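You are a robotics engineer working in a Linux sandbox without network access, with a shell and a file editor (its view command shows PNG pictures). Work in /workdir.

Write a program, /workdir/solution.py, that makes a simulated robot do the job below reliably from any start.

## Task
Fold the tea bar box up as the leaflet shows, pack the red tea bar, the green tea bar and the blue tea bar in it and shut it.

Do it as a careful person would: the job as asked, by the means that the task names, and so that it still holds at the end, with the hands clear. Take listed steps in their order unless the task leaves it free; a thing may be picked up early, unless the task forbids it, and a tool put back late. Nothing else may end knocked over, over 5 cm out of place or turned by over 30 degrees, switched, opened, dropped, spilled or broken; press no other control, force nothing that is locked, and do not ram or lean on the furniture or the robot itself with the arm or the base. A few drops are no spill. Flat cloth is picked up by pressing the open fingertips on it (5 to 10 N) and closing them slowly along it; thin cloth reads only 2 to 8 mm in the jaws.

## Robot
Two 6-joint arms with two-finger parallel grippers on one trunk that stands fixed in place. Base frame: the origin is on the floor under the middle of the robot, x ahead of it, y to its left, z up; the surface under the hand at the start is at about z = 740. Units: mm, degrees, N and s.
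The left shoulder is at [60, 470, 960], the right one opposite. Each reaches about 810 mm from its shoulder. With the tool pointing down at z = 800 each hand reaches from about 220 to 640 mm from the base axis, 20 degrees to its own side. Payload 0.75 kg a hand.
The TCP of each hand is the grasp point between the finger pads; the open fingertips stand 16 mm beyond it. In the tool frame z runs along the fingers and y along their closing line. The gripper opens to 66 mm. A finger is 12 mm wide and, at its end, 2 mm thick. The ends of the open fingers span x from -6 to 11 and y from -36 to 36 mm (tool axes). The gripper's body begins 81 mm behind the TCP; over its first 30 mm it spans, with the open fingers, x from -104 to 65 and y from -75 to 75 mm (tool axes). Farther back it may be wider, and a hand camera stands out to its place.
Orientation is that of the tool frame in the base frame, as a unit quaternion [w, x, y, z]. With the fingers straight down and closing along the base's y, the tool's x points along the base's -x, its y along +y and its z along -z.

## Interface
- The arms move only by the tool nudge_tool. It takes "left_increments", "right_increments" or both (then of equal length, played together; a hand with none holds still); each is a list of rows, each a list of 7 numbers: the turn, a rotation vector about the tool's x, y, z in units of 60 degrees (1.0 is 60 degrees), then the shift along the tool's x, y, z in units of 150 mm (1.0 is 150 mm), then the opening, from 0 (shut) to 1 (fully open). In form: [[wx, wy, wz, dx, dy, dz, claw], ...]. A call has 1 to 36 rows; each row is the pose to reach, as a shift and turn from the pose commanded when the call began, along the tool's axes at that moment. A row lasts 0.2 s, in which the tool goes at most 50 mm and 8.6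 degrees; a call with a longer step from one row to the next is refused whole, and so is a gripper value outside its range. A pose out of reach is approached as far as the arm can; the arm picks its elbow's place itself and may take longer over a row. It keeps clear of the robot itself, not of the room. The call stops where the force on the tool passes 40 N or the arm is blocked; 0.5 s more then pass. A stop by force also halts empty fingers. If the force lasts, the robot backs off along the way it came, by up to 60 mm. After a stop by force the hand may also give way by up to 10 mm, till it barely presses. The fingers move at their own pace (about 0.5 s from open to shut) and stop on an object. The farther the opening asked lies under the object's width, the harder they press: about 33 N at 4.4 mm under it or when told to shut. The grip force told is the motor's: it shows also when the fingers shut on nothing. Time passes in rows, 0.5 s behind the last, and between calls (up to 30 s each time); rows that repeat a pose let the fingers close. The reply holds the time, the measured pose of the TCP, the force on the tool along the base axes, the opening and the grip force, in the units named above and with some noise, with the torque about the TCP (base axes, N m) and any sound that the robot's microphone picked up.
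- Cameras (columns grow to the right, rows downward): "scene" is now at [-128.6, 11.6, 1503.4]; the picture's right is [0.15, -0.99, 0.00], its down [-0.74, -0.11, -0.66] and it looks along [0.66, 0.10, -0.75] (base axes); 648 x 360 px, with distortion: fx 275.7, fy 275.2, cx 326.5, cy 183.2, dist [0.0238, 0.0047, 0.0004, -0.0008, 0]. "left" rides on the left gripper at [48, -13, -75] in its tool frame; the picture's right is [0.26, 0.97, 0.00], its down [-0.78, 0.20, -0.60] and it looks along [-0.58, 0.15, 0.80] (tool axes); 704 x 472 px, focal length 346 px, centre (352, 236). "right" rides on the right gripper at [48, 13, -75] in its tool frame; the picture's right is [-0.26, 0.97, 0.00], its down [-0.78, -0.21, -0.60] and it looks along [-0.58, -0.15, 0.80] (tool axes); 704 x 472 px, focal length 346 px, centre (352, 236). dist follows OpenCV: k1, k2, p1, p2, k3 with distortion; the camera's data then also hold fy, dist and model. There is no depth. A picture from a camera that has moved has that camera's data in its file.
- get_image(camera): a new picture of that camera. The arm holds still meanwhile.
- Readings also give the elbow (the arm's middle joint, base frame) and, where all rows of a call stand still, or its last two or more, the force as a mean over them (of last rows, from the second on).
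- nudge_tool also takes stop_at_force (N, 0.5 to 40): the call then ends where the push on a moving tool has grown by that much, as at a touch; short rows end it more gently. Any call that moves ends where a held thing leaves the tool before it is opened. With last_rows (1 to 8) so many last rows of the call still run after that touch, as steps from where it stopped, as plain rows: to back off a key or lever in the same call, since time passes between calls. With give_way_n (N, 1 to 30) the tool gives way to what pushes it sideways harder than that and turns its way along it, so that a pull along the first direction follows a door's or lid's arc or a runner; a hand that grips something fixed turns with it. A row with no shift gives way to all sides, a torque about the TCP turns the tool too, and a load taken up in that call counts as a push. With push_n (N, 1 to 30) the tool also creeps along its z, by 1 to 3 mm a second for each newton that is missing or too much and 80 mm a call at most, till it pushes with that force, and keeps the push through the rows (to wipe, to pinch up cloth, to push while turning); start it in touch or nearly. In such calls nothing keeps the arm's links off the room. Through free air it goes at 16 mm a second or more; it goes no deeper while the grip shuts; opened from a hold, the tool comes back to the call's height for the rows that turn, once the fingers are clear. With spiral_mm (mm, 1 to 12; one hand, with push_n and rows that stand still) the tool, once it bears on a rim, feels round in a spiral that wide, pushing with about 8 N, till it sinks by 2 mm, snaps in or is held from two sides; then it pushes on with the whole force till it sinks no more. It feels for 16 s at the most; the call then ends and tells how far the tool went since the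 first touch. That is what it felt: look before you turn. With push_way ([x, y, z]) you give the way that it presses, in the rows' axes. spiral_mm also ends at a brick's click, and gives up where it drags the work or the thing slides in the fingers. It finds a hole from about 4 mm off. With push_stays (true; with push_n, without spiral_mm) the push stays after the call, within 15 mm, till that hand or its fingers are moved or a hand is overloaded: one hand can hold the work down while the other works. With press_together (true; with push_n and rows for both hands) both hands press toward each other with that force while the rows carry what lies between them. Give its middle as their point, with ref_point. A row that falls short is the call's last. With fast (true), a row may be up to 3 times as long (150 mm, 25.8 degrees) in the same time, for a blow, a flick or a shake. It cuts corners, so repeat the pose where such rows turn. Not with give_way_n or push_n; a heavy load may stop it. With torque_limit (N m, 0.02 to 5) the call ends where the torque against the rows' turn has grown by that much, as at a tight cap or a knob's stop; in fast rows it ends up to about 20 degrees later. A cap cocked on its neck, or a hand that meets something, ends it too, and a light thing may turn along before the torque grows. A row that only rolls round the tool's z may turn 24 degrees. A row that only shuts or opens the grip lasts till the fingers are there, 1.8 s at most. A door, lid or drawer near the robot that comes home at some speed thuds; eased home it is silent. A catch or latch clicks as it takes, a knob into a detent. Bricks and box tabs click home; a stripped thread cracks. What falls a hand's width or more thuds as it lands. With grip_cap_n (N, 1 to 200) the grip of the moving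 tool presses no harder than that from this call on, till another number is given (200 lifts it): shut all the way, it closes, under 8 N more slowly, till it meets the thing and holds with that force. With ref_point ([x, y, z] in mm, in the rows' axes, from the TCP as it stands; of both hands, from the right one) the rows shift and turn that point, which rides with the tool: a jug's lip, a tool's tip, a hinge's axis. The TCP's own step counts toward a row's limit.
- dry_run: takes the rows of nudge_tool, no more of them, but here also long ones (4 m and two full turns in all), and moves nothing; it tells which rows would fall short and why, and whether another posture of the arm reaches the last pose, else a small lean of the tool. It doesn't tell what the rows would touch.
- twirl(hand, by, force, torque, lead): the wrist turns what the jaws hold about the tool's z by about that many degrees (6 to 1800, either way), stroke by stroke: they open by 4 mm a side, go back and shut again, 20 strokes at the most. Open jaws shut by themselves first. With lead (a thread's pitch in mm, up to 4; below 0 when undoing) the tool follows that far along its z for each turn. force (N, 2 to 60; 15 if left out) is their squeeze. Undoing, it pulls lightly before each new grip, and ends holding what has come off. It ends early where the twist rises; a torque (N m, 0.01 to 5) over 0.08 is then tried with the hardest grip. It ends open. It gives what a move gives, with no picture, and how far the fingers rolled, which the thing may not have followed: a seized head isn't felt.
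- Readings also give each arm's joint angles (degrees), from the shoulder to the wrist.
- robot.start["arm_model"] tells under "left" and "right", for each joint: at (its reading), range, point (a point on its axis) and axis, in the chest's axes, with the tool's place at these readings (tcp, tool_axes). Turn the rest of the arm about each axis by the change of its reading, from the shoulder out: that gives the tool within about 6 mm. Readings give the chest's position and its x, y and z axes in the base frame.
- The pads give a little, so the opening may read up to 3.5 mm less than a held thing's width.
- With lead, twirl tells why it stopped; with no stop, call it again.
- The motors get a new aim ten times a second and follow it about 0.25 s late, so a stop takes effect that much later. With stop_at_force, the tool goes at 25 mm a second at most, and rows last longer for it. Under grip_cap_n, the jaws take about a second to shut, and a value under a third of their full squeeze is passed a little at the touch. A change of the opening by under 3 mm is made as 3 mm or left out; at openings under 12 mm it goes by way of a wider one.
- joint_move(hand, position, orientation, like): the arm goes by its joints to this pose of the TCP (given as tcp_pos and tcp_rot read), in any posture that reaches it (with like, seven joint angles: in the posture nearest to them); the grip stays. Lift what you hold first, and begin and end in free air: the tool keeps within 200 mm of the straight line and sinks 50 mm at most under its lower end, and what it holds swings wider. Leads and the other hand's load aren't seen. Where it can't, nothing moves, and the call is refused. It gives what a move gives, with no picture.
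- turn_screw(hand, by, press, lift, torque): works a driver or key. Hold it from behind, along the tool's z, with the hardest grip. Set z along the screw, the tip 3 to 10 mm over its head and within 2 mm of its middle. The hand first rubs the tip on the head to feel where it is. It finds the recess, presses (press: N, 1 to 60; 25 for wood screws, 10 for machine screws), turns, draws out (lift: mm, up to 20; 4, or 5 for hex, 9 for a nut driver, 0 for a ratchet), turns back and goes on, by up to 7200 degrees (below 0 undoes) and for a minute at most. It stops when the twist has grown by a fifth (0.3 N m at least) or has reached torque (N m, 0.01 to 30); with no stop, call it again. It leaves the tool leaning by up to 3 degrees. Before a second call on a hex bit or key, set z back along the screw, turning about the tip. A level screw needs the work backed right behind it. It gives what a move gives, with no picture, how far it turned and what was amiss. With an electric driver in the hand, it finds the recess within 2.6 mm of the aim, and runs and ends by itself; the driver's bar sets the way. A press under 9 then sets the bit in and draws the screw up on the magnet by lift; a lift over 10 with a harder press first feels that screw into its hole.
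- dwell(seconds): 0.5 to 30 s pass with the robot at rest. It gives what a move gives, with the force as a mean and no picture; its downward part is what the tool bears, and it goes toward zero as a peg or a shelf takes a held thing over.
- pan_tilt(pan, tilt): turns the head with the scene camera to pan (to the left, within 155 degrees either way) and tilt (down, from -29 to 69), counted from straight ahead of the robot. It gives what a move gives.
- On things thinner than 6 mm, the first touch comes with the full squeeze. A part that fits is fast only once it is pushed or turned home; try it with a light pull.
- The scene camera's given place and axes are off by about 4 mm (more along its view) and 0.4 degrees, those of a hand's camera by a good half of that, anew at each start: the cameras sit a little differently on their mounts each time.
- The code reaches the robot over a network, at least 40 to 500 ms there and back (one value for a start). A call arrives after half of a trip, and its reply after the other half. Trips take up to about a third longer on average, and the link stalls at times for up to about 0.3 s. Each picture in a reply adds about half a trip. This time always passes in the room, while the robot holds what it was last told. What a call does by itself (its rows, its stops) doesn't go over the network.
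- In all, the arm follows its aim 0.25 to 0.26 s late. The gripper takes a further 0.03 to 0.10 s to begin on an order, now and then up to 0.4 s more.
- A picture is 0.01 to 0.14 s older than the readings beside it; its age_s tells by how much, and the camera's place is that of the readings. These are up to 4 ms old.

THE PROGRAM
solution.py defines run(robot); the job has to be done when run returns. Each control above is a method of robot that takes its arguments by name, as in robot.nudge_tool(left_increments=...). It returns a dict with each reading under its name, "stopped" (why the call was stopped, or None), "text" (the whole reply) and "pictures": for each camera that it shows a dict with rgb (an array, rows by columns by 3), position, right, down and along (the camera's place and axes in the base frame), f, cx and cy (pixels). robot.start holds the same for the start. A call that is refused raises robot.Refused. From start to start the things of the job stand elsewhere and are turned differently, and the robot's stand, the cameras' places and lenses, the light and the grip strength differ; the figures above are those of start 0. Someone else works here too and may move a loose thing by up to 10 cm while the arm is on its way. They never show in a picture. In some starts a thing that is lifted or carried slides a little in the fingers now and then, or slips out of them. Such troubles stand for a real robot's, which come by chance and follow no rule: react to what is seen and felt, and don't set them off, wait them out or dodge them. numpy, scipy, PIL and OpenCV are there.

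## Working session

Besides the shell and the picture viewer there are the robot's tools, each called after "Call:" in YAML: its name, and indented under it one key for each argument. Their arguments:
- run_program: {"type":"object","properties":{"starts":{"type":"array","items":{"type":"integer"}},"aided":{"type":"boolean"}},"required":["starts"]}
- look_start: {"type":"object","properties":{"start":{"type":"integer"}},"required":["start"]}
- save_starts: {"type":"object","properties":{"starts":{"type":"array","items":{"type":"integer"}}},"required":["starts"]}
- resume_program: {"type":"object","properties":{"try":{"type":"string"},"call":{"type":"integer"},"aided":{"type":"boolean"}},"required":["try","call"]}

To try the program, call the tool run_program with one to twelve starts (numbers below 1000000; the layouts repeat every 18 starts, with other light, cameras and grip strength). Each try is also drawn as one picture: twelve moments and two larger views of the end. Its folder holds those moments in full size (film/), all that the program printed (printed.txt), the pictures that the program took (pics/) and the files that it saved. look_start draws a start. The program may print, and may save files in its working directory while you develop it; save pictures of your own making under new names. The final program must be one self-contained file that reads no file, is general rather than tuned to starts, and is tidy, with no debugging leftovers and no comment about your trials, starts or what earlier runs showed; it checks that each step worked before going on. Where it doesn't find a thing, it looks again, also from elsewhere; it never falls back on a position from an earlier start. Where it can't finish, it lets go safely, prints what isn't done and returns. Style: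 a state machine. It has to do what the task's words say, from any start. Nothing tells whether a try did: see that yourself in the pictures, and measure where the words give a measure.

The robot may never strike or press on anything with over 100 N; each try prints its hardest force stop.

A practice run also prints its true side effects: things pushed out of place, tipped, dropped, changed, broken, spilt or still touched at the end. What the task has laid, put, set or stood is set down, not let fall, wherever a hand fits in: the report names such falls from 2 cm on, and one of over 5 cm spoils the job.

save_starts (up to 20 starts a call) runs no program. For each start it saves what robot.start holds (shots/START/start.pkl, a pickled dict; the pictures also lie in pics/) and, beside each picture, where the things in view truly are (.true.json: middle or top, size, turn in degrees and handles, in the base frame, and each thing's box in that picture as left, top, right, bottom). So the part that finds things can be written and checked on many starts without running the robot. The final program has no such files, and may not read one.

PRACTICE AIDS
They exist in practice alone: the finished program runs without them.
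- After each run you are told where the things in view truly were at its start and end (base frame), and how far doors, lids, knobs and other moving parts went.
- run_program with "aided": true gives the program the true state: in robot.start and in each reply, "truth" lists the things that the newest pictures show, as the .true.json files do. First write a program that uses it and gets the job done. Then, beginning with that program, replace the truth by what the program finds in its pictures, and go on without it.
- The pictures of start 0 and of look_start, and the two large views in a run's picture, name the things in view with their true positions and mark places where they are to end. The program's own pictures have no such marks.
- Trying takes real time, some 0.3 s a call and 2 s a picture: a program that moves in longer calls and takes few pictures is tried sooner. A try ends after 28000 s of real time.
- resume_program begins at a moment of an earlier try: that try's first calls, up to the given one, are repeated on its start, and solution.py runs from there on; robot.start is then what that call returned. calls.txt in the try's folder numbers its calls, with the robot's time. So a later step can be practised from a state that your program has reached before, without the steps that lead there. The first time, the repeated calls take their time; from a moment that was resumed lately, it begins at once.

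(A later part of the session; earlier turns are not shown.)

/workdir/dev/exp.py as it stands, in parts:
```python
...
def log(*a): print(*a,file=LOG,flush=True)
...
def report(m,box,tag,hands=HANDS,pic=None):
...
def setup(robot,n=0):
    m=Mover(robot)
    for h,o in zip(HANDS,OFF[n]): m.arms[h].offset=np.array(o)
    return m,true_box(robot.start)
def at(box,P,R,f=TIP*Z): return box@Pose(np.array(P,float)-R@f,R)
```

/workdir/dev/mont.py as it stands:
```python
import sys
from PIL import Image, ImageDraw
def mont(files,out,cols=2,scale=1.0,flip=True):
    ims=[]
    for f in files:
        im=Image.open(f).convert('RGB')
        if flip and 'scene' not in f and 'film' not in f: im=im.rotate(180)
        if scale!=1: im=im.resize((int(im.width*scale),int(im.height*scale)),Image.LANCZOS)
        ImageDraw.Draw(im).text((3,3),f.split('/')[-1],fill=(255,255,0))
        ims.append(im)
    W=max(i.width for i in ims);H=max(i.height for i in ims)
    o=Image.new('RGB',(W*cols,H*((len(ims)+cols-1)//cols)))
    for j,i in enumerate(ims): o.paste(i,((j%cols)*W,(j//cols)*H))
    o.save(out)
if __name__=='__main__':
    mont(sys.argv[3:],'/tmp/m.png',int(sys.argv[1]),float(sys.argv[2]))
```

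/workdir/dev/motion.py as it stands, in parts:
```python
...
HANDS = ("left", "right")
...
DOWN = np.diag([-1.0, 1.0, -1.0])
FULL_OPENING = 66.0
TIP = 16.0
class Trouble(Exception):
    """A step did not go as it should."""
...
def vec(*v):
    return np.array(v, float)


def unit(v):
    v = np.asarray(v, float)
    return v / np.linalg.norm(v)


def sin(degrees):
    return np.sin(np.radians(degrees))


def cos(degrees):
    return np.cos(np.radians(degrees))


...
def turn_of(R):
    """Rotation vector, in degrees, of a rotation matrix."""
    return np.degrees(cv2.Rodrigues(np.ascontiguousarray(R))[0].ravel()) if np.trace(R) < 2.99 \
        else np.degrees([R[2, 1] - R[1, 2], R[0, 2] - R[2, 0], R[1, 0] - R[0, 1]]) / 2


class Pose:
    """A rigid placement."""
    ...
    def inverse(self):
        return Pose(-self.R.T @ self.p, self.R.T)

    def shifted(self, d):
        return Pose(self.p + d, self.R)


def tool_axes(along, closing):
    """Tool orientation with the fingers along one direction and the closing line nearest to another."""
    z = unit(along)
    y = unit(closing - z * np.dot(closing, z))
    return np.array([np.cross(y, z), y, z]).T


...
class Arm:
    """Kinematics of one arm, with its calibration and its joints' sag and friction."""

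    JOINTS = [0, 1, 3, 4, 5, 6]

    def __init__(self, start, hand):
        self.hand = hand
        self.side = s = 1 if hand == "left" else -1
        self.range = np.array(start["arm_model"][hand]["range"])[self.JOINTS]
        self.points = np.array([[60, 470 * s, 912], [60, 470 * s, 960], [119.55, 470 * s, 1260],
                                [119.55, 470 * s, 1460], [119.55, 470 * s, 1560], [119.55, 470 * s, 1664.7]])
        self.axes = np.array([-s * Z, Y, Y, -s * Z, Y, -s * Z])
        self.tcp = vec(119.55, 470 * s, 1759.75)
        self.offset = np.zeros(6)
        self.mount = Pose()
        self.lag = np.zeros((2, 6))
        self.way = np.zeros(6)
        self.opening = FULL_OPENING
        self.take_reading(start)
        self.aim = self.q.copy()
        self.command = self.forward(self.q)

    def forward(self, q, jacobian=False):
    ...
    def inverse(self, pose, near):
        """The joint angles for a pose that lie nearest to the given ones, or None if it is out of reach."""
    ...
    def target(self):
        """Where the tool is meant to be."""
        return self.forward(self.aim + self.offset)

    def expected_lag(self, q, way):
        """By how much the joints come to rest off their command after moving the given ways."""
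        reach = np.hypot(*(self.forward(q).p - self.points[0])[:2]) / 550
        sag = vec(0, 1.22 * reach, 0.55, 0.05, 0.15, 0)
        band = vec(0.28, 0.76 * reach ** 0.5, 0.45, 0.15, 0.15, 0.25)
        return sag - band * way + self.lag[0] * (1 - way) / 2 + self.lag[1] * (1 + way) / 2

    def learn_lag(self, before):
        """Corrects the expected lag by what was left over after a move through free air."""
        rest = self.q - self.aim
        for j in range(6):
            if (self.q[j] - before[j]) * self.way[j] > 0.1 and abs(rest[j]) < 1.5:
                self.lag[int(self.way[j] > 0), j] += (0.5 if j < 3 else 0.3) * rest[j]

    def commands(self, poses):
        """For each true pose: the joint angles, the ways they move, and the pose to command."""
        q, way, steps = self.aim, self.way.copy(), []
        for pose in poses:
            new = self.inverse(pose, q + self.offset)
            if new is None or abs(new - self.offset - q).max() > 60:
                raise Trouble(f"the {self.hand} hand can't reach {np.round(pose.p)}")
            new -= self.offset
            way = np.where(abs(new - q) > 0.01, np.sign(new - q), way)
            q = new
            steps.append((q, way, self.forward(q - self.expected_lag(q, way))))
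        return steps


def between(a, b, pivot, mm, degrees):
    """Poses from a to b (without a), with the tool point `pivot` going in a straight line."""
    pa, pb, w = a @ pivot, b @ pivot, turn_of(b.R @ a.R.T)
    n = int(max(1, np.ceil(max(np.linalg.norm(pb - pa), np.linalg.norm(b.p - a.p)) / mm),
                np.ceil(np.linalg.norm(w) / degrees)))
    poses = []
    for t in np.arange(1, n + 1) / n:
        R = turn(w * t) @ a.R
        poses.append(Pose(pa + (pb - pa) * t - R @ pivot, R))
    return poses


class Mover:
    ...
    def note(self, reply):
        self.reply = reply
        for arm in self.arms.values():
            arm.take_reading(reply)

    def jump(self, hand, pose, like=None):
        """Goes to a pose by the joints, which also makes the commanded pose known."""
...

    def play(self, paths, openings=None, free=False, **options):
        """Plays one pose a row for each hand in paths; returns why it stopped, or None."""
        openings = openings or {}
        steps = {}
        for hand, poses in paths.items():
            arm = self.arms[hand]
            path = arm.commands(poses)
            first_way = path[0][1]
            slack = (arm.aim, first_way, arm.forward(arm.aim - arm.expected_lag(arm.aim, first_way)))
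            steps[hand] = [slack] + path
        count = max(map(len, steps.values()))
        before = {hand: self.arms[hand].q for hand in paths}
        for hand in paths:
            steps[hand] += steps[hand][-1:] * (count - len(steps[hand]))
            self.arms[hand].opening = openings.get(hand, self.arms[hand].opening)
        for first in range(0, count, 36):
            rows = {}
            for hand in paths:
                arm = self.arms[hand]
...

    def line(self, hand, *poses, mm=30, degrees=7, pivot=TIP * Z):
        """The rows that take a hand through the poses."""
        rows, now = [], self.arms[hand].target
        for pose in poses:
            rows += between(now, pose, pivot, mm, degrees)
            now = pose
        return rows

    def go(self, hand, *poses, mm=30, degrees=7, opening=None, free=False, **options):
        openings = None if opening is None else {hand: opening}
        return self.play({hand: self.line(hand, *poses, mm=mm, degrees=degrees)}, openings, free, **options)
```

```bash
cd /workdir; cat $(ls -d runs/* | tail -1)/log.txt
```

```text
7 above:  | box [-0.1 -0.1  1. ] yaw -0 tilt 0 | l tip [-139.4    9.3   16.1] e [ 0.6 -0.7  1.1] F [-0.6 -0.5  0.4] w 0.0 | r tip [  9.5 -43.6  16.6] e [-0.5  1.4  1.6] F [-1.3 -1.8  1.5] w 0.0 
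9 hold 8:  | box [-0.1 -0.1  1. ] yaw -0 tilt 0 | r tip [  9.8 -42.7   9.6] e [-0.2  2.3  1.6] F [-1.2 -1.3  0.8] w 0.0 
10 hold 4:  | box [-0.1 -0.1  2. ] yaw -0 tilt 0 | r tip [  9.9 -42.1   7.4] e [-0.1  2.9  3.4] F [-0.7 -1.6  2.6] w 0.0 
11 hold 1:  | box [0.6 2.1 1. ] yaw -0 tilt 0 | r tip [ 10.7 -40.1   7.4] e [0.7 4.9 6.4] F [-2.2 -3.7  7.1] w 0.0 
13 hold -2:  | box [1.4 3.2 1. ] yaw -0 tilt 0 | r tip [ 11.3 -38.4   7.3] e [1.3 6.6 9.3] F [-2.4 -4.6  8.5] w 0.0 
14 hold -5:  | box [2.9 6.5 1. ] yaw -0 tilt 0 | r tip [ 12.4 -36.    7.1] e [ 2.4  9.  12.1] F [-4.2 -5.8 10.7] w 0.0 
16 down 8:  | box [2.9 6.5 1. ] yaw -0 tilt 0 | l tip [-136.2    8.1    8.9] e [ 2.8 -1.9  1. ] F [0.1 1.2 0.9] w 0.0 
17 down 4:  | box [2.9 6.5 1. ] yaw -0 tilt 0 | l tip [-136.4    8.5    4.2] e [ 2.6 -1.5  0.3] F [-1.6  1.3  1.1] w 0.0 
18 down 2:  | box [2.9 6.5 1. ] yaw -0 tilt 0 | l tip [-136.4    8.1    2.4] e [ 2.6 -1.9  0.5] F [-1.2  1.2  0.3] w 0.0 
20 down 1:  | box [2.9 6.5 1. ] yaw -0 tilt 0 | l tip [-136.     7.7    2.3] e [ 3.  -2.3  1.4] F [-1.6  2.3  2.6] w 0.0 
21 down 0:  | box [2.9 6.5 1. ] yaw -0 tilt 0 | l tip [-136.     7.7    2.3] e [ 3.  -2.3  2.4] F [-3.2  1.6  6.3] w 0.0 
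22 in -133:  | box [2.9 6.5 1. ] yaw 1 tilt 0 | l tip [-135.8    7.5    2.2] e [-0.8 -2.5  2.3] F [-5.   3.4  7.8] w 0.0 
24 in -131:  | box [2.8 7.5 1. ] yaw 1 tilt 0 | l tip [-135.9    7.6    2.3] e [-2.9 -2.4  2.4] F [-5.   3.8  7.4] w 0.0 
25 in -129:  | box [2.8 7.5 1. ] yaw 1 tilt 0 | l tip [-135.8    7.6    2.2] e [-4.8 -2.4  2.3] F [-7.2  5.6  9.8] w 0.0 
27 in -127:  | box [2.8 7.5 1. ] yaw 1 tilt 0 | l tip [-135.7    7.6    2.2] e [-6.7 -2.4  2.3] F [-7.6  6.1 10.6] w 0.0 
28 arc 5:  | box [2.8 7.5 1. ] yaw 1 tilt 0 | l tip [-132.8    8.     3. ] e [-3.4 -2.  -1.9] F [ 1.3 -1.4 -1.6] w 0.0 
30 arc 10:  | box [3.8 7.6 1. ] yaw -0 tilt 0 | l tip [-128.1    7.     8.1] e [ 0.8 -3.  -0.4] F [ 0.1 -1.6 -1.3] w 0.0 
31 arc 20:  | box [3.8 7.6 1. ] yaw -0 tilt 0 | l tip [-126.2    8.3   15.3] e [ 0.8 -1.6 -0.1] F [-0.6 -0.3 -1.6] w 0.0 
33 arc 30:  | box [3.8 7.6 1. ] yaw -0 tilt 0 | l tip [-124.     8.4   22.4] e [ 0.  -1.6  0.5] F [-0.5  0.4 -1.2] w 0.0 
36 arc 45:  | box [3.8 7.6 1. ] yaw -0 tilt 0 | l tip [-116.9    9.2   29.8] e [ 0.6 -0.7 -0.6] F [-0.5 -0.1 -0.3] w 0.0 
38 arc 60:  | box [3.8 7.6 1. ] yaw -0 tilt 0 | l tip [-108.4    8.9   38.7] e [ 0.6 -1.1  1.8] F [-0.8 -0.1 -1.6] w 0.0 
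40 off:  | box [3.8 7.6 1. ] yaw -0 tilt 0 | l tip [-117.4   10.    53.5] e [ 1.1 -0.   0.2] F [ 1.2 -0.6 -1.4] w 0.0 
46 wait:  | box [3.8 7.6 1. ] yaw -0 tilt 0 | l tip [-118.4   10.1   53.9] e [0.1 0.1 0.6] F [ 0.8 -1.1 -0.7] w 0.0 
```

```bash
cd /workdir; cat >> dev/exp.py <<'EOF'
REC=[]
def rec(m,h,tag=''):
    a=m.arms[h]; REC.append(dict(h=h,tag=tag,q=a.q.copy(),qc=a.inverse(a.command,a.q),F=a.force.copy(),M=np.array(m.reply[h+'_moment']),way=a.way.copy(),aim=a.aim.copy()))
    pickle.dump(REC,open('rec.pkl','wb'))
EOF
cat > dev/e1.py <<'EOF'
def run(robot):
    m,box=setup(robot)
    W=Pose([0,0,740])
    for h,P,R in (('right',[480,-120,0],tool_axes([.1,.1,-1],Y)),('right',[330,-180,0],tool_axes([.1,.4,-1],X)),('left',[560,300,0],tool_axes([.2,0,-1],Y)),('left',[580,120,0],tool_axes([.4,-.4,-1],X))):
        a=m.arms[h]; P=np.array(P,float)
        m.jump(h,at(W,P+[0,0,100],R)); m.go(h,at(W,P+[0,0,12],R),opening=0,free=True); rec(m,h)
        for z in range(9,-25,-3):
            m.go(h,at(W,P+[0,0,z],R),mm=2); rec(m,h,'c')
            if a.force[2]>13: break
        P[2]=z; report(m,W,'press',[h])
        u=unit((P-a.points[0])*[1,1,0]); v=np.cross(Z,u)
        for d in (u*-4,u*-8,u*-12,u*-4,u*2,u*-4,v*4-4*u,v*8-4*u,v*0-4*u,-v*4-4*u,-v*8-4*u,-4*u,-4*u+3*Z,-4*u+6*Z,-4*u+9*Z,-4*u+12*Z):
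            m.go(h,at(W,P+d,R),mm=2); rec(m,h,'c')
        m.go(h,at(W,P+[0,0,130],R))
    m.jump('right',Pose([400,-300,950],DOWN))
    L=m.arms['left']
    def pinch(tilt,z,w,x=-80):
        R=tool_axes([-sin(tilt),-.1,-cos(tilt)],X); return at(box,[x,10,z],R,vec(0,w/2,16))
    m.jump('left',pinch(2,100,60)); m.go('left',pinch(2,12,60),opening=60,free=True); report(m,box,'above',['left'],pic='scene left')
    for z in range(8,-8,-1):
        m.go('left',pinch(2,z,60),mm=2)
        if L.force[2]>7: break
    report(m,box,f'down {z}',['left'],pic='left')
    for w in (55,50):
        m.go('left',pinch(2,z,60),opening=w,grip_cap_n=8); report(m,box,f'close {w}',['left'],pic='left')
    for t in (5,10,15,20,25):
        m.go('left',pinch(t,z,50,-85),mm=2,degrees=2,opening=47); report(m,box,f'tilt {t}',['left'])
    report(m,box,f'tilt {t}',['left'],pic='left')
    m.go('left',pinch(t,z,50,-85),opening=60); report(m,box,f'open',['left'],pic='left')
    m.note(robot.dwell(seconds=5)); report(m,box,f'wait',['left'],pic='scene')
EOF
cat dev/motion.py dev/exp.py dev/e1.py > solution.py
```

```text
(no output)
```

Call:
run_program:
  starts: [0]
  aided: true

```text
start 0: the program ran to its end; ended at 181 s after 128 calls; force stops 1, the hardest at 43 N; side effects: gs flat box is still touched; picture: runs/009_start0/film.png
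truly, at the start (base frame, mm): tea bar box middle [400.0, 58.0, 741.0], turned -9.0 degrees; tea bar middle [568.0, -317.0, 749.0], turned 29.0 degrees; tea bar box inside top [400.0, 60.0, 743.0], turned -9.0 degrees; tea bar middle [413.0, -242.0, 749.0], turned 169.0 degrees; tea bar middle [632.0, -202.0, 749.0], turned -165.0 degrees; tea bar box inner wall middle [378.0, -86.0, 741.0], turned to 0.0 degrees (shut 90.0, open 0.0); tea bar box wall top middle [382.0, -61.0, 741.0], turned to -0.0 degrees (shut 90.0, open 0.0); tea bar box left side middle [292.0, 74.0, 741.0], turned to 0.0 degrees (shut 90.0, open 0.0); tea bar box front wall middle [386.0, -35.0, 741.0], turned to -0.0 degrees (shut 90.0, open 0.0); tea bar box right front ear middle [493.0, -54.0, 741.0], turned to -0.0 degrees (shut 90.0, open 0.0); tea bar box left back ear middle [306.0, 167.0, 741.0], turned to 0.0 degrees (shut 90.0, open 0.0); tea bar box left front ear middle [278.0, -21.0, 741.0], turned to -0.0 degrees (shut 90.0, open 0.0); tea bar box back wall middle [414.0, 151.0, 741.0], turned to -0.0 degrees (shut 90.0, open 0.0); tea bar box left lid wing middle [330.0, 257.0, 741.0], turned to 0.0 degrees (shut 90.0, open 0.0); tea bar box lid middle [428.0, 239.0, 741.0], turned to -0.0 degrees (shut 90.0, open 0.0); tea bar box right side middle [508.0, 42.0, 741.0], turned to 0.0 degrees (shut 90.0, open 0.0)
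truly, at the end (base frame, mm): tea bar box middle [401.0, 56.0, 741.0], turned -9.0 degrees; tea bar middle [568.0, -317.0, 749.0], turned 29.0 degrees; tea bar middle [413.0, -242.0, 749.0], turned 169.0 degrees; tea bar middle [632.0, -202.0, 749.0], turned -165.0 degrees; tea bar box left side middle [293.0, 73.0, 742.0], turned to 0.0 degrees (shut 90.0, open 0.0); tea bar box left back ear middle [307.0, 165.0, 742.0], turned to 0.1 degrees (shut 90.0, open 0.0); tea bar box left front ear middle [278.0, -23.0, 742.0], turned to 0.0 degrees (shut 90.0, open 0.0); tea bar box back wall middle [415.0, 149.0, 742.0], turned to 0.0 degrees (shut 90.0, open 0.0); tea bar box front wall middle [386.0, -37.0, 742.0], turned to 0.0 degrees (shut 90.0, open 0.0); tea bar box wall top middle [382.0, -62.0, 742.0], turned to -0.0 degrees (shut 90.0, open 0.0); tea bar box left lid wing middle [331.0, 255.0, 742.0], turned to 0.0 degrees (shut 90.0, open 0.0); tea bar box inner wall middle [379.0, -88.0, 742.0], turned to -0.0 degrees (shut 90.0, open 0.0); tea bar box lid middle [428.0, 237.0, 742.0], turned to -0.0 degrees (shut 90.0, open 0.0); tea bar box right side middle [509.0, 40.0, 742.0], turned to -0.0 degrees (shut 90.0, open 0.0); tea bar box right back ear middle [522.0, 132.0, 742.0], turned to 0.0 degrees (shut 90.0, open 0.0); tea bar box right front ear middle [494.0, -56.0, 742.0], turned to 0.0 degrees (shut 90.0, open 0.0)
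truly, parts that move: tea bar box inner wall turns from 90 (shut) to 0 (open) degrees: 0 at the start, 0 to 0 on the way, -0 at the end; tea bar box wall top turns from 90 (shut) to 0 (open) degrees: -0 at the start, -0 to -0 on the way, -0 at the end; tea bar box left side turns from 90 (shut) to 0 (open) degrees: 0 at the start, 0 to 0 on the way, 0 at the end; tea bar box front wall turns from 90 (shut) to 0 (open) degrees: -0 at the start, -0 to -0 on the way, 0 at the end; tea bar box right front ear turns from 90 (shut) to 0 (open) degrees: -0 at the start, -0 to -0 on the way, 0 at the end; tea bar box left back ear turns from 90 (shut) to 0 (open) degrees: 0 at the start, 0 to 0.1 on the way, 0.1 at the end; tea bar box left front ear turns from 90 (shut) to 0 (open) degrees: -0 at the start, -0 to -0 on the way, 0 at the end; tea bar box back wall turns from 90 (shut) to 0 (open) degrees: -0 at the start, -0 to -0 on the way, 0 at the end
```

```bash
cd /workdir; D=$(ls -d runs/* | tail -1); cat $D/log.txt; cat > /tmp/a.py <<'EOF'
import sys,pickle; sys.path.insert(0,'/workdir/dev')
from motion import *
np.set_printoptions(precision=2,suppress=True,linewidth=200)
s=pickle.load(open('/workdir/shots/0/start.pkl','rb')); R=pickle.load(open(sys.argv[1]+'/rec.pkl','rb'))
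img=np.full((600,1500,3),255,'u1')
for hi,h in enumerate(HANDS):
    a=Arm(s,h); D=[];T=[]
    for r in R:
        if r['h']!=h: continue
        p,J=a.forward(r['q'],True); tau=np.degrees(J[:3].T@r['F'])/1000+J[3:].T@r['M']
        D.append(r['q']-r['qc']-a.expected_lag(r['q'],np.zeros(6))); T.append(tau)
    D=np.array(D);T=np.array(T)
    for j in range(5):
        c=np.polyfit(T[:,j],D[:,j],1); print(h,j,'deg/Nm',c,'res %.2f'%np.std(D[:,j]-np.polyval(c,T[:,j])),'range',T[:,j].min().round(1),T[:,j].max().round(1))
        sc=130/abs(T[:,j]).max()
        pts=np.c_[150+300*j+T[:,j]*sc,150+300*hi-D[:,j]*40].astype('i4'); cv2.polylines(img,[pts],False,(200,200,255))
        for p in pts: cv2.circle(img,tuple(p.tolist()),2,(255,0,0),-1)
        cv2.line(img,(150+300*j,0),(150+300*j,600),(0,0,0)); cv2.line(img,(0,150+300*hi),(1500,150+300*hi),(0,0,0))
cv2.imwrite('/tmp/m1.png',img)
EOF
python3 /tmp/a.py $D; python3 dev/mont.py 3 0.66 $(ls $D/pics/*left.png | tail -n +2)
```

```text
12 press:  | box [400.  58.   1.] yaw -9 tilt 0 | r tip [ 480.9 -117.2   -0.8] e [0.9 2.8 8.2] F [-10.6  -9.8  15.6] w 0.0 
48 press:  | box [400.  58.   1.] yaw -9 tilt 0 | r tip [ 332.1 -176.1    0.1] e [2.1 3.9 6.1] F [ -9.3 -11.5  18.5] w 0.0 
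84 press:  | box [400.  58.   1.] yaw -9 tilt 0 | l tip [559.3 302.5   1.3] e [-0.7  2.5  4.3] F [-13.    2.9  15.8] w 0.0 
122 press:  | box [400.  58.   1.] yaw -9 tilt 0 | l tip [582.5 115.9   4.1] e [ 2.5 -4.1 13.1] F [-10.6   8.1  14.3] w 0.0 
152 above:  | box [-0.1 -0.1  1. ] yaw -0 tilt 0 | l tip [-108.7    5.2   12.8] e [ 1.3 -4.9 -0.3] F [ 0.3 -0.5  0.8] w 60.4 
161 down 2:  | box [-0.1 -0.1  1. ] yaw -0 tilt 0 | l tip [-111.8    8.3    5.7] e [-1.9 -1.8  2.7] F [-1.6  1.8  7.8] w 60.0 
163 close 55:  | box [-1.1 -0.2  1. ] yaw -0 tilt 0 | l tip [-110.3    8.3    5.4] e [-0.3 -1.8  2.3] F [-0.8  1.4  6.9] w 54.3 
165 close 50:  | box [-2.1 -0.4  1. ] yaw -0 tilt 0 | l tip [-109.4    8.2    5.5] e [ 0.5 -1.9  2.4] F [-1.   0.   6.3] w 51.3 
166 tilt 5:  | box [-2.1 -0.4  2. ] yaw -0 tilt 0 | l tip [-107.6    8.6    7.1] e [ 2.3 -1.6  3. ] F [-1.1  1.4  0.5] w 48.3 
168 tilt 10:  | box [-2.1 -0.4  2. ] yaw -0 tilt 0 | l tip [-107.2    9.5    9.3] e [ 2.4 -0.9  3. ] F [-1.2  1.7  0.2] w 48.3 
170 tilt 15:  | box [-2.1 -0.4  1. ] yaw -0 tilt 0 | l tip [-106.7    8.8   11.3] e [ 2.4 -1.8  2.9] F [-2.6  1.8  2.3] w 47.9 
171 tilt 20:  | box [-2.1 -0.4  1. ] yaw -0 tilt 0 | l tip [-105.9    9.    13.5] e [ 2.6 -1.9  3. ] F [-3.2  2.   2.3] w 47.9 
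172 tilt 25:  | box [-2.1 -0.4  1. ] yaw -0 tilt 0 | l tip [-105.2    9.1   15.6] e [ 2.5 -2.   3.1] F [-1.9  1.   2.4] w 47.9 
172 tilt 25:  | box [-2.1 -0.4  1. ] yaw -0 tilt 0 | l tip [-105.2    9.1   15.6] e [ 2.5 -2.   3.1] F [-1.9  1.   2.4] w 47.9 
174 open:  | box [ 0.1 -1.   1. ] yaw -0 tilt 0 | l tip [-107.1    8.7   17.6] e [ 0.6 -2.4  5.1] F [-3.8  2.1  8.1] w 58.9 
180 wait:  | box [ 1.2 -1.9  1. ] yaw -0 tilt 0 | l tip [-106.7    8.4   17.6] e [ 1.  -2.7  5.2] F [-3.2  1.4  6.8] w 59.3 
left 0 deg/Nm [0.44 0.09] res 0.26 range -1.5 1.7
left 1 deg/Nm [0.33 0.24] res 0.63 range -6.3 0.5
left 2 deg/Nm [0.31 0.01] res 0.31 range -3.5 1.6
left 3 deg/Nm [ 0.09 -0.02] res 0.30 range -0.4 0.4
left 4 deg/Nm [ 0.33 -0.06] res 0.24 range -1.2 2.5
right 0 deg/Nm [0.68 0.11] res 0.31 range -1.0 1.1
right 1 deg/Nm [ 0.14 -0.28] res 0.64 range -6.5 0.7
right 2 deg/Nm [ 0.31 -0.25] res 0.32 range -2.9 2.7
right 3 deg/Nm [ 2.29 -0.11] res 0.69 range -0.3 0.4
right 4 deg/Nm [0.33 0.08] res 0.33 range -1.3 2.9
```

View /tmp/m1.png

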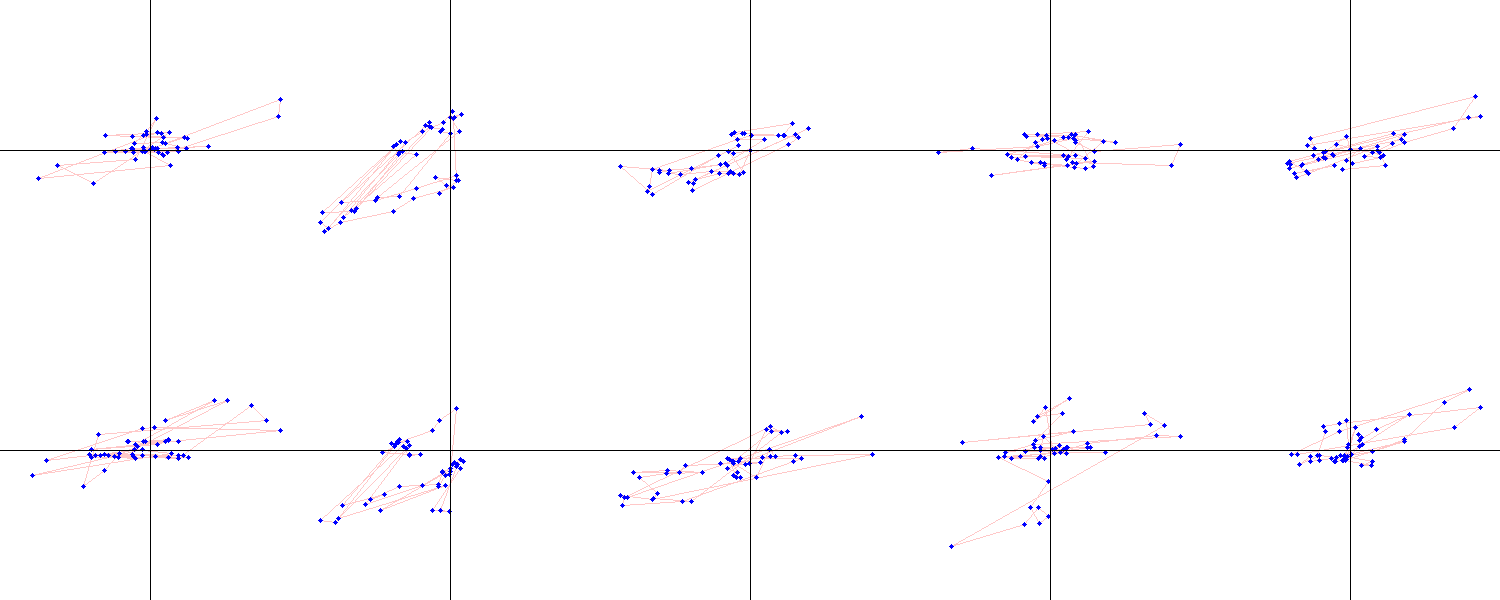

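View /tmp/m.png

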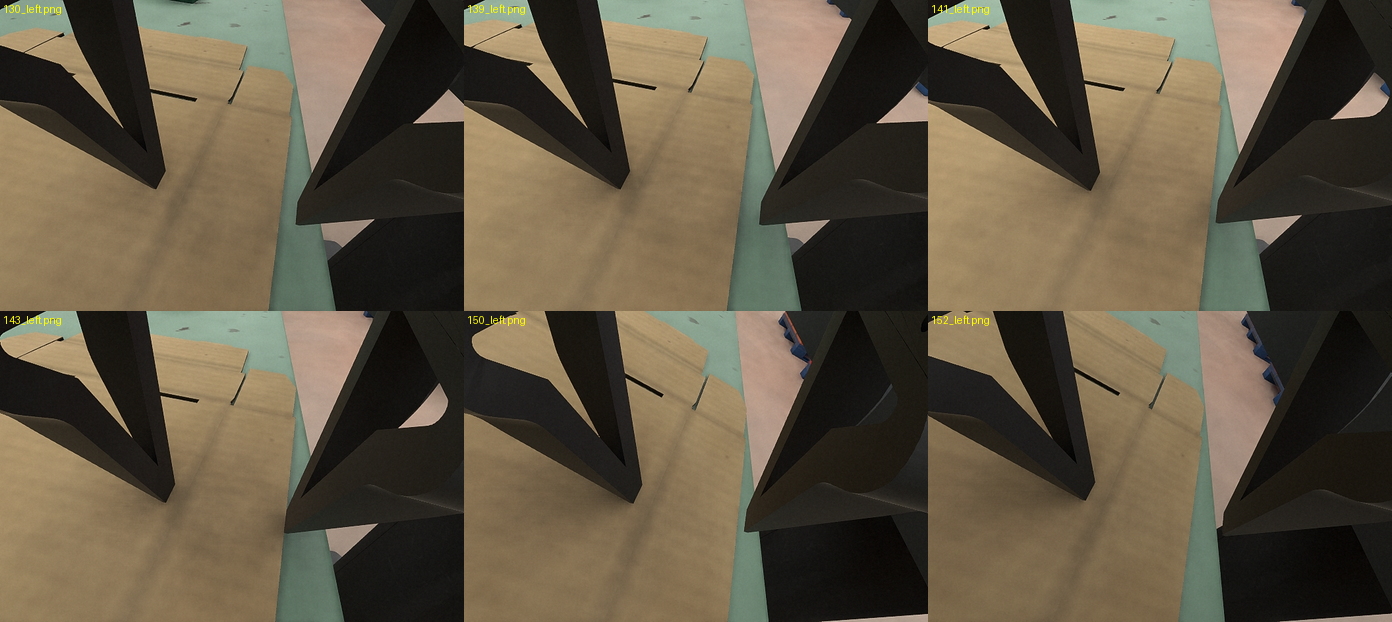

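```bash
cd /workdir; python3 - <<'EOF'
s=open('dev/motion.py').read()
s=s.replace('''    JOINTS = [0, 1, 3, 4, 5, 6]
''','''    JOINTS = [0, 1, 3, 4, 5, 6]
    GIVE = np.array([0.5, 0.2, 0.25, 1.2, 0.35, 0.0])  # degrees per N m
''')
s=s.replace('''        self.opening = FULL_OPENING
''','''        self.opening = FULL_OPENING
        self.push = np.zeros(3)
''',1)
a=s.index('    def commands(self, poses):'); b=s.index('def between')
s=s[:a]+'''    def command_for(self, q, way):
        """The pose to command so that the joints come to rest at q and the fingertips press with self.push."""
        pose, J = self.forward(q, True)
        torque = (np.degrees(J[:3].T @ self.push) + J[3:].T @ np.cross(TIP * pose.R[:, 2], self.push)) / 1000
        return self.forward(q - self.expected_lag(q, way) + self.GIVE * torque)

    def steps(self, poses):
        """For each true pose: the joint angles, the ways they move, and the pose to command."""
        q, way, steps = self.aim, self.way.copy(), []
        for pose in poses:
            new = self.inverse(pose, q + self.offset)
            if new is None or abs(new - self.offset - q).max() > 60:
                raise Trouble(f"the {self.hand} hand can't reach {np.round(pose.p)}")
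            new -= self.offset
            way = np.where(abs(new - q) > 0.01, np.sign(new - q), way)
            if self.push[2] < -1:
                way = np.where(abs(new - q) > 0.03, way, 0) * [1, 0, 1, 1, 1, 1] + [0, 1, 0, 0, 0, 0]
            q = new
            steps.append((q, way, self.command_for(q, way)))
        return [(self.aim, steps[0][1], self.command_for(self.aim, steps[0][1]))] + steps


'''+s[b:]
a=s.index('        steps = {}\n'); b=s.index('        count = max(')
s=s[:a]+'        steps = {hand: self.arms[hand].steps(poses) for hand, poses in paths.items()}\n'+s[b:]
open('dev/motion.py','w').write(s)
EOF
cat >> dev/exp.py <<'EOF'
def touch(m,h,pose,limit=8,step=1.5):
    """lower from pose until the hand stops following; returns pose at contact"""
    a=m.arms[h]; m.go(h,pose,mm=4); f0=a.force[2]; z0=a.pose.p[2]
    for k in range(1,int(limit/step)+6):
        m.go(h,pose.shifted(-Z*step*k),mm=2)
        if a.force[2]-f0>2.5: break
    got=pose.shifted(Z*(a.pose.p[2]-pose.p[2]))
    return got
def press(m,h,pose,n):
    a=m.arms[h]; a.push=-Z*n
    m.go(h,pose,mm=2)
    for k in range(4):
        d=n-a.force[2]
        if abs(d)<2: break
        a.push=a.push-Z*d*.8; m.go(h,pose,mm=2)
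EOF
cat > dev/e1.py <<'EOF'
def run(robot):
    m,box=setup(robot)
    L=m.arms['left']
    def pinch(tilt,z,w,x=-76):
        R=tool_axes([-sin(tilt),0,-cos(tilt)],X); return at(box,[x,10,z],R,vec(0,w/2+2*(tilt>0),16))
    m.jump('left',pinch(2,100,62)); m.go('left',pinch(2,12,62),opening=62,free=True); report(m,box,'above',['left'],pic='scene')
    got=touch(m,'left',pinch(2,7,62,-74)); report(m,box,f'touch',['left'])
    z=3+got.p[2]-pinch(2,3,62).p[2]; log('z',z)
    press(m,'left',pinch(2,z,62,-74),9);report(m,box,f'press {L.push}',['left'],pic='left')
    for w in (58,54,50):
        m.go('left',pinch(2,z,62,-74),opening=w); report(m,box,f'close {w}',['left'])
    x=-74-6
    for t in (4,7,10,15,20,25,30):
        m.go('left',pinch(t,z,50,x),mm=2,degrees=1.5); report(m,box,f'tilt {t}',['left'],pic='left' if t in (10,30) else None)
    L.push=np.zeros(3)
    m.go('left',pinch(t,z+5,50,x),opening=66); report(m,box,f'open',['left'],pic='left')
    m.note(robot.dwell(seconds=5)); report(m,box,f'wait',['left'],pic='scene')
EOF
cat dev/motion.py dev/exp.py dev/e1.py > solution.py
```

```text
(no output)
```

Call:
run_program:
  starts: [0]
  aided: true

```text
start 0: the program ran to its end; ended at 35 s after 27 calls; force stops 0; side effects: none; picture: runs/010_start0/film.png
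truly, at the start (base frame, mm): tea bar box middle [400.0, 58.0, 741.0], turned -9.0 degrees; tea bar middle [568.0, -317.0, 749.0], turned 29.0 degrees; tea bar box inside top [400.0, 60.0, 743.0], turned -9.0 degrees; tea bar middle [413.0, -242.0, 749.0], turned 169.0 degrees; tea bar middle [632.0, -202.0, 749.0], turned -165.0 degrees; tea bar box inner wall middle [378.0, -86.0, 741.0], turned to 0.0 degrees (shut 90.0, open 0.0); tea bar box wall top middle [382.0, -61.0, 741.0], turned to -0.0 degrees (shut 90.0, open 0.0); tea bar box left side middle [292.0, 74.0, 741.0], turned to 0.0 degrees (shut 90.0, open 0.0); tea bar box front wall middle [386.0, -35.0, 741.0], turned to -0.0 degrees (shut 90.0, open 0.0); tea bar box right front ear middle [493.0, -54.0, 741.0], turned to -0.0 degrees (shut 90.0, open 0.0); tea bar box left back ear middle [306.0, 167.0, 741.0], turned to 0.0 degrees (shut 90.0, open 0.0); tea bar box left front ear middle [278.0, -21.0, 741.0], turned to -0.0 degrees (shut 90.0, open 0.0); tea bar box back wall middle [414.0, 151.0, 741.0], turned to -0.0 degrees (shut 90.0, open 0.0); tea bar box left lid wing middle [330.0, 257.0, 741.0], turned to 0.0 degrees (shut 90.0, open 0.0); tea bar box lid middle [428.0, 239.0, 741.0], turned to -0.0 degrees (shut 90.0, open 0.0); tea bar box right side middle [508.0, 42.0, 741.0], turned to 0.0 degrees (shut 90.0, open 0.0)
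truly, at the end (base frame, mm): tea bar box middle [397.0, 61.0, 742.0], turned -9.0 degrees; tea bar middle [568.0, -317.0, 749.0], turned 29.0 degrees; tea bar middle [413.0, -242.0, 749.0], turned 169.0 degrees; tea bar middle [632.0, -202.0, 749.0], turned -165.0 degrees; tea bar box left side middle [289.0, 78.0, 742.0], turned to 0.1 degrees (shut 90.0, open 0.0); tea bar box left back ear middle [304.0, 170.0, 742.0], turned to 0.1 degrees (shut 90.0, open 0.0); tea bar box left front ear middle [274.0, -18.0, 742.0], turned to 0.1 degrees (shut 90.0, open 0.0); tea bar box back wall middle [412.0, 154.0, 742.0], turned to 0.0 degrees (shut 90.0, open 0.0); tea bar box front wall middle [382.0, -33.0, 742.0], turned to 0.1 degrees (shut 90.0, open 0.0); tea bar box wall top middle [378.0, -58.0, 742.0], turned to 0.0 degrees (shut 90.0, open 0.0); tea bar box inner wall middle [374.0, -83.0, 742.0], turned to 0.0 degrees (shut 90.0, open 0.0); tea bar box left lid wing middle [329.0, 260.0, 742.0], turned to 0.0 degrees (shut 90.0, open 0.0); tea bar box lid middle [426.0, 242.0, 741.0], turned to -0.0 degrees (shut 90.0, open 0.0); tea bar box right side middle [505.0, 43.0, 742.0], turned to 0.0 degrees (shut 90.0, open 0.0); tea bar box right back ear middle [519.0, 136.0, 742.0], turned to 0.0 degrees (shut 90.0, open 0.0); tea bar box right front ear middle [490.0, -52.0, 742.0], turned to 0.1 degrees (shut 90.0, open 0.0)
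truly, parts that move: tea bar box inner wall turns from 90 (shut) to 0 (open) degrees: 0 at the start, 0 to 0 on the way, 0 at the end; tea bar box wall top turns from 90 (shut) to 0 (open) degrees: -0 at the start, -0 to -0 on the way, 0 at the end; tea bar box left side turns from 90 (shut) to 0 (open) degrees: 0 at the start, 0 to 0.1 on the way, 0.1 at the end; tea bar box front wall turns from 90 (shut) to 0 (open) degrees: -0 at the start, -0 to 0.1 on the way, 0.1 at the end; tea bar box right front ear turns from 90 (shut) to 0 (open) degrees: -0 at the start, -0 to 0.1 on the way, 0.1 at the end; tea bar box left back ear turns from 90 (shut) to 0 (open) degrees: 0 at the start, 0 to 0.1 on the way, 0.1 at the end; tea bar box left front ear turns from 90 (shut) to 0 (open) degrees: -0 at the start, -0 to 0.1 on the way, 0.1 at the end; tea bar box back wall turns from 90 (shut) to 0 (open) degrees: -0 at the start, -0 to -0 on the way, 0 at the end
```

```bash
cd /workdir; D=$(ls -d runs/* | tail -1); cat $D/log.txt
```

```text
4 above:  | box [-0.1 -0.1  1. ] yaw -0 tilt 0 | l tip [-107.6    8.4   15.7] e [ 1.3 -1.6  2.5] F [ 0.4 -1.   0.6] w 61.9 
10 touch:  | box [-0.1 -0.1  2. ] yaw -0 tilt 0 | l tip [-103.4    7.1    5.1] e [ 3.6 -2.9  2.9] F [-2.2  2.1  4.4] w 61.9 
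z 3.9316642247166556
12 press [ 0.   0.  -7.3]:  | box [-0.1 -0.1  1. ] yaw -0 tilt 0 | l tip [-103.5    7.4    4.8] e [ 3.5 -2.6 -0.3] F [ 1.8 -2.5  7.8] w 62.3 
14 close 58:  | box [-1.1 -0.2  1. ] yaw -0 tilt 0 | l tip [-103.     7.8    4.5] e [ 4.  -2.2 -0.6] F [ 1.9 -2.4  8.5] w 58.5 
15 close 54:  | box [-2.1 -0.4  1. ] yaw -0 tilt 0 | l tip [-102.3    8.1    4.6] e [ 4.7 -1.9 -0.5] F [ 3.  -3.2  9.6] w 54.7 
16 close 50:  | box [-4.2  0.3  1. ] yaw -0 tilt 0 | l tip [-102.3    8.9    4.4] e [ 4.7 -1.1 -0.6] F [ 2.1 -2.3  8.5] w 50.2 
18 tilt 4:  | box [-5.5  2.1  1. ] yaw -0 tilt 0 | l tip [-104.1   10.2    5.6] e [ 2.8  0.2 -0.2] F [-0.3  0.2  6.7] w 49.8 
19 tilt 7:  | box [-5.5  2.1  1. ] yaw -0 tilt 0 | l tip [-104.1   10.     6.7] e [ 2.7  0.  -0.6] F [-1.1  1.1  6.9] w 49.8 
20 tilt 10:  | box [-5.5  2.1  1. ] yaw -0 tilt 0 | l tip [-103.9   10.3    8.2] e [ 2.7  0.3 -0.4] F [-0.5  1.1  6.9] w 49.8 
22 tilt 15:  | box [-5.5  2.1  1. ] yaw -0 tilt 0 | l tip [-103.4   10.4   10.3] e [ 2.7  0.4 -0.6] F [-0.6  0.6  6.7] w 49.4 
24 tilt 20:  | box [-5.5  2.1  1. ] yaw -0 tilt 0 | l tip [-102.6   10.4   12.3] e [ 2.8  0.4 -0.8] F [-0.6  0.4  8.1] w 49.4 
26 tilt 25:  | box [-5.5  2.1  1. ] yaw -0 tilt 0 | l tip [-101.7   10.3   14.8] e [ 2.8  0.3 -0.6] F [-1.2  0.6  7.8] w 49.4 
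27 tilt 30:  | box [-5.5  2.1  1. ] yaw -0 tilt 0 | l tip [-100.5   10.3   16.5] e [ 2.8  0.3 -1. ] F [-2.1  1.7  9.1] w 49.0 
29 open:  | box [-3.4  1.5  2. ] yaw -0 tilt 0 | l tip [-104.4   10.2   21.9] e [-1.1  0.2 -0.5] F [ 3.1 -2.9  1.9] w 65.7 
35 wait:  | box [-3.5  2.5  2. ] yaw -0 tilt 0 | l tip [-104.7   11.6   21.7] e [-1.3  1.6 -0.7] F [ 1.4 -1.5 -0.3] w 66.1 
```

```bash
cd /workdir; python3 - <<'EOF'
s=open('dev/motion.py').read()
a=s.index('    def play(self'); b=s.index('    def line(')
s=s[:a]+'''    def send(self, steps, **options):
        """Plays the steps of each hand, one a row; returns why it stopped, or None."""
        count = max(map(len, steps.values()))
        steps = {hand: path + path[-1:] * (count - len(path)) for hand, path in steps.items()}
        for first in range(0, count, 36):
            rows = {}
            for hand, path in steps.items():
                arm = self.arms[hand]
                back = arm.command.inverse()
                moves = [back @ command for _, _, command in path[first:first + 36]]
                rows[hand + "_increments"] = [
                    [*(turn_of(m.R) / 60).tolist(), *(m.p / 150).tolist(), arm.opening / FULL_OPENING] for m in moves]
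            self.note(self.robot.nudge_tool(**rows, **options))
            stop = self.reply["stopped"] or ("out of reach" in self.reply["text"] and "out of reach") or None
            for hand, path in steps.items():
                arm = self.arms[hand]
                arm.aim, arm.way, arm.command = path[first:first + 36][-1]
                if stop:
                    arm.aim, arm.way, arm.command = arm.q.copy(), np.zeros(6), arm.read
            if stop:
                return stop
        return None

    def play(self, paths, openings=None, free=False, **options):
        """Plays one pose a row for each hand in paths."""
        for hand, opening in (openings or {}).items():
            self.arms[hand].opening = opening
        before = {hand: self.arms[hand].q for hand in paths}
        stop = self.send({hand: self.arms[hand].steps(poses) for hand, poses in paths.items()}, **options)
        if free and not stop:
            for hand in paths:
                self.arms[hand].learn_lag(before[hand])
        return stop

    def settle(self, *hands, within=0.8):
        """Trims free hands onto their targets, joint by joint."""
        for _ in range(4):
            steps = {}
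            for hand in hands:
                arm = self.arms[hand]
                if np.linalg.norm(arm.pose @ (TIP * Z) - arm.target @ (TIP * Z)) > within:
                    miss = arm.aim - arm.q
                    way = np.where(abs(miss) > [0.04, 0.04, 0.05, 0.12, 0.12, 0.3], np.sign(miss), 0)
                    steps[hand] = [(arm.aim, way, arm.command_for(arm.aim, way))]
            if not steps:
                return
            self.send(steps)
            for hand in steps:
                arm = self.arms[hand]
                for j in np.flatnonzero(arm.way):
                    arm.lag[int(arm.way[j] > 0), j] += 0.8 * np.clip(arm.q[j] - arm.aim[j], -0.5, 0.5)

'''+s[b:]
open('dev/motion.py','w').write(s)
s=open('dev/exp.py').read()
s=s.replace("a=m.arms[h]; m.go(h,pose,mm=4); f0","a=m.arms[h]; m.go(h,pose,mm=4,free=True); m.settle(h); log('settled',a.pose.p-pose.p); f0")
s=s.replace("        if a.force[2]-f0>2.5: break","        log('  t',a.pose.p-a.target.p,a.force,(a.q-a.aim)*10,a.way)\n        if a.force[2]-f0>2.5: break")
open('dev/exp.py','w').write(s)
s=open('dev/e1.py').read()
s=s.replace('pinch(2,','pinch(-2.2,').replace('(4,7,10,15,20,25,30)','(0,3,6,10,15,20,25,30)')
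open('dev/e1.py','w').write(s)
EOF
cat dev/motion.py dev/exp.py dev/e1.py > solution.py
```

```text
(no output)
```

Call:
run_program:
  starts: [0]
  aided: true

```text
start 0: the program ran to its end; ended at 40 s after 32 calls; force stops 0; side effects: none; picture: runs/011_start0/film.png
truly, at the start (base frame, mm): tea bar box middle [400.0, 58.0, 741.0], turned -9.0 degrees; tea bar middle [568.0, -317.0, 749.0], turned 29.0 degrees; tea bar box inside top [400.0, 60.0, 743.0], turned -9.0 degrees; tea bar middle [413.0, -242.0, 749.0], turned 169.0 degrees; tea bar middle [632.0, -202.0, 749.0], turned -165.0 degrees; tea bar box inner wall middle [378.0, -86.0, 741.0], turned to 0.0 degrees (shut 90.0, open 0.0); tea bar box wall top middle [382.0, -61.0, 741.0], turned to -0.0 degrees (shut 90.0, open 0.0); tea bar box left side middle [292.0, 74.0, 741.0], turned to 0.0 degrees (shut 90.0, open 0.0); tea bar box front wall middle [386.0, -35.0, 741.0], turned to -0.0 degrees (shut 90.0, open 0.0); tea bar box right front ear middle [493.0, -54.0, 741.0], turned to -0.0 degrees (shut 90.0, open 0.0); tea bar box left back ear middle [306.0, 167.0, 741.0], turned to 0.0 degrees (shut 90.0, open 0.0); tea bar box left front ear middle [278.0, -21.0, 741.0], turned to -0.0 degrees (shut 90.0, open 0.0); tea bar box back wall middle [414.0, 151.0, 741.0], turned to -0.0 degrees (shut 90.0, open 0.0); tea bar box left lid wing middle [330.0, 257.0, 741.0], turned to 0.0 degrees (shut 90.0, open 0.0); tea bar box lid middle [428.0, 239.0, 741.0], turned to -0.0 degrees (shut 90.0, open 0.0); tea bar box right side middle [508.0, 42.0, 741.0], turned to 0.0 degrees (shut 90.0, open 0.0)
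truly, at the end (base frame, mm): tea bar box middle [404.0, 58.0, 742.0], turned -9.0 degrees; tea bar middle [568.0, -317.0, 749.0], turned 29.0 degrees; tea bar middle [413.0, -242.0, 749.0], turned 169.0 degrees; tea bar middle [632.0, -202.0, 749.0], turned -165.0 degrees; tea bar box left side middle [296.0, 74.0, 742.0], turned to 0.1 degrees (shut 90.0, open 0.0); tea bar box left back ear middle [311.0, 167.0, 742.0], turned to 0.1 degrees (shut 90.0, open 0.0); tea bar box left front ear middle [282.0, -21.0, 742.0], turned to 0.1 degrees (shut 90.0, open 0.0); tea bar box back wall middle [419.0, 151.0, 741.0], turned to -0.0 degrees (shut 90.0, open 0.0); tea bar box front wall middle [390.0, -36.0, 742.0], turned to 0.1 degrees (shut 90.0, open 0.0); tea bar box wall top middle [386.0, -61.0, 742.0], turned to -0.0 degrees (shut 90.0, open 0.0); tea bar box left lid wing middle [335.0, 257.0, 742.0], turned to 0.0 degrees (shut 90.0, open 0.0); tea bar box inner wall middle [382.0, -86.0, 742.0], turned to -0.0 degrees (shut 90.0, open 0.0); tea bar box lid middle [432.0, 239.0, 741.0], turned to 0.0 degrees (shut 90.0, open 0.0); tea bar box right side middle [512.0, 41.0, 742.0], turned to 0.0 degrees (shut 90.0, open 0.0); tea bar box right back ear middle [526.0, 133.0, 742.0], turned to 0.0 degrees (shut 90.0, open 0.0); tea bar box right front ear middle [497.0, -55.0, 742.0], turned to 0.1 degrees (shut 90.0, open 0.0)
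truly, parts that move: tea bar box inner wall turns from 90 (shut) to 0 (open) degrees: 0 at the start, 0 to 0 on the way, -0 at the end; tea bar box wall top turns from 90 (shut) to 0 (open) degrees: -0 at the start, -0 to -0 on the way, -0 at the end; tea bar box left side turns from 90 (shut) to 0 (open) degrees: 0 at the start, 0 to 8.7 on the way, 0.1 at the end; tea bar box front wall turns from 90 (shut) to 0 (open) degrees: -0 at the start, -0 to 0.1 on the way, 0.1 at the end; tea bar box right front ear turns from 90 (shut) to 0 (open) degrees: -0 at the start, -0 to 0.1 on the way, 0.1 at the end; tea bar box left back ear turns from 90 (shut) to 0 (open) degrees: 0 at the start, 0 to 0.1 on the way, 0.1 at the end; tea bar box left front ear turns from 90 (shut) to 0 (open) degrees: -0 at the start, -0 to 0.1 on the way, 0.1 at the end; tea bar box back wall turns from 90 (shut) to 0 (open) degrees: -0 at the start, -0 to -0 on the way, -0 at the end
```

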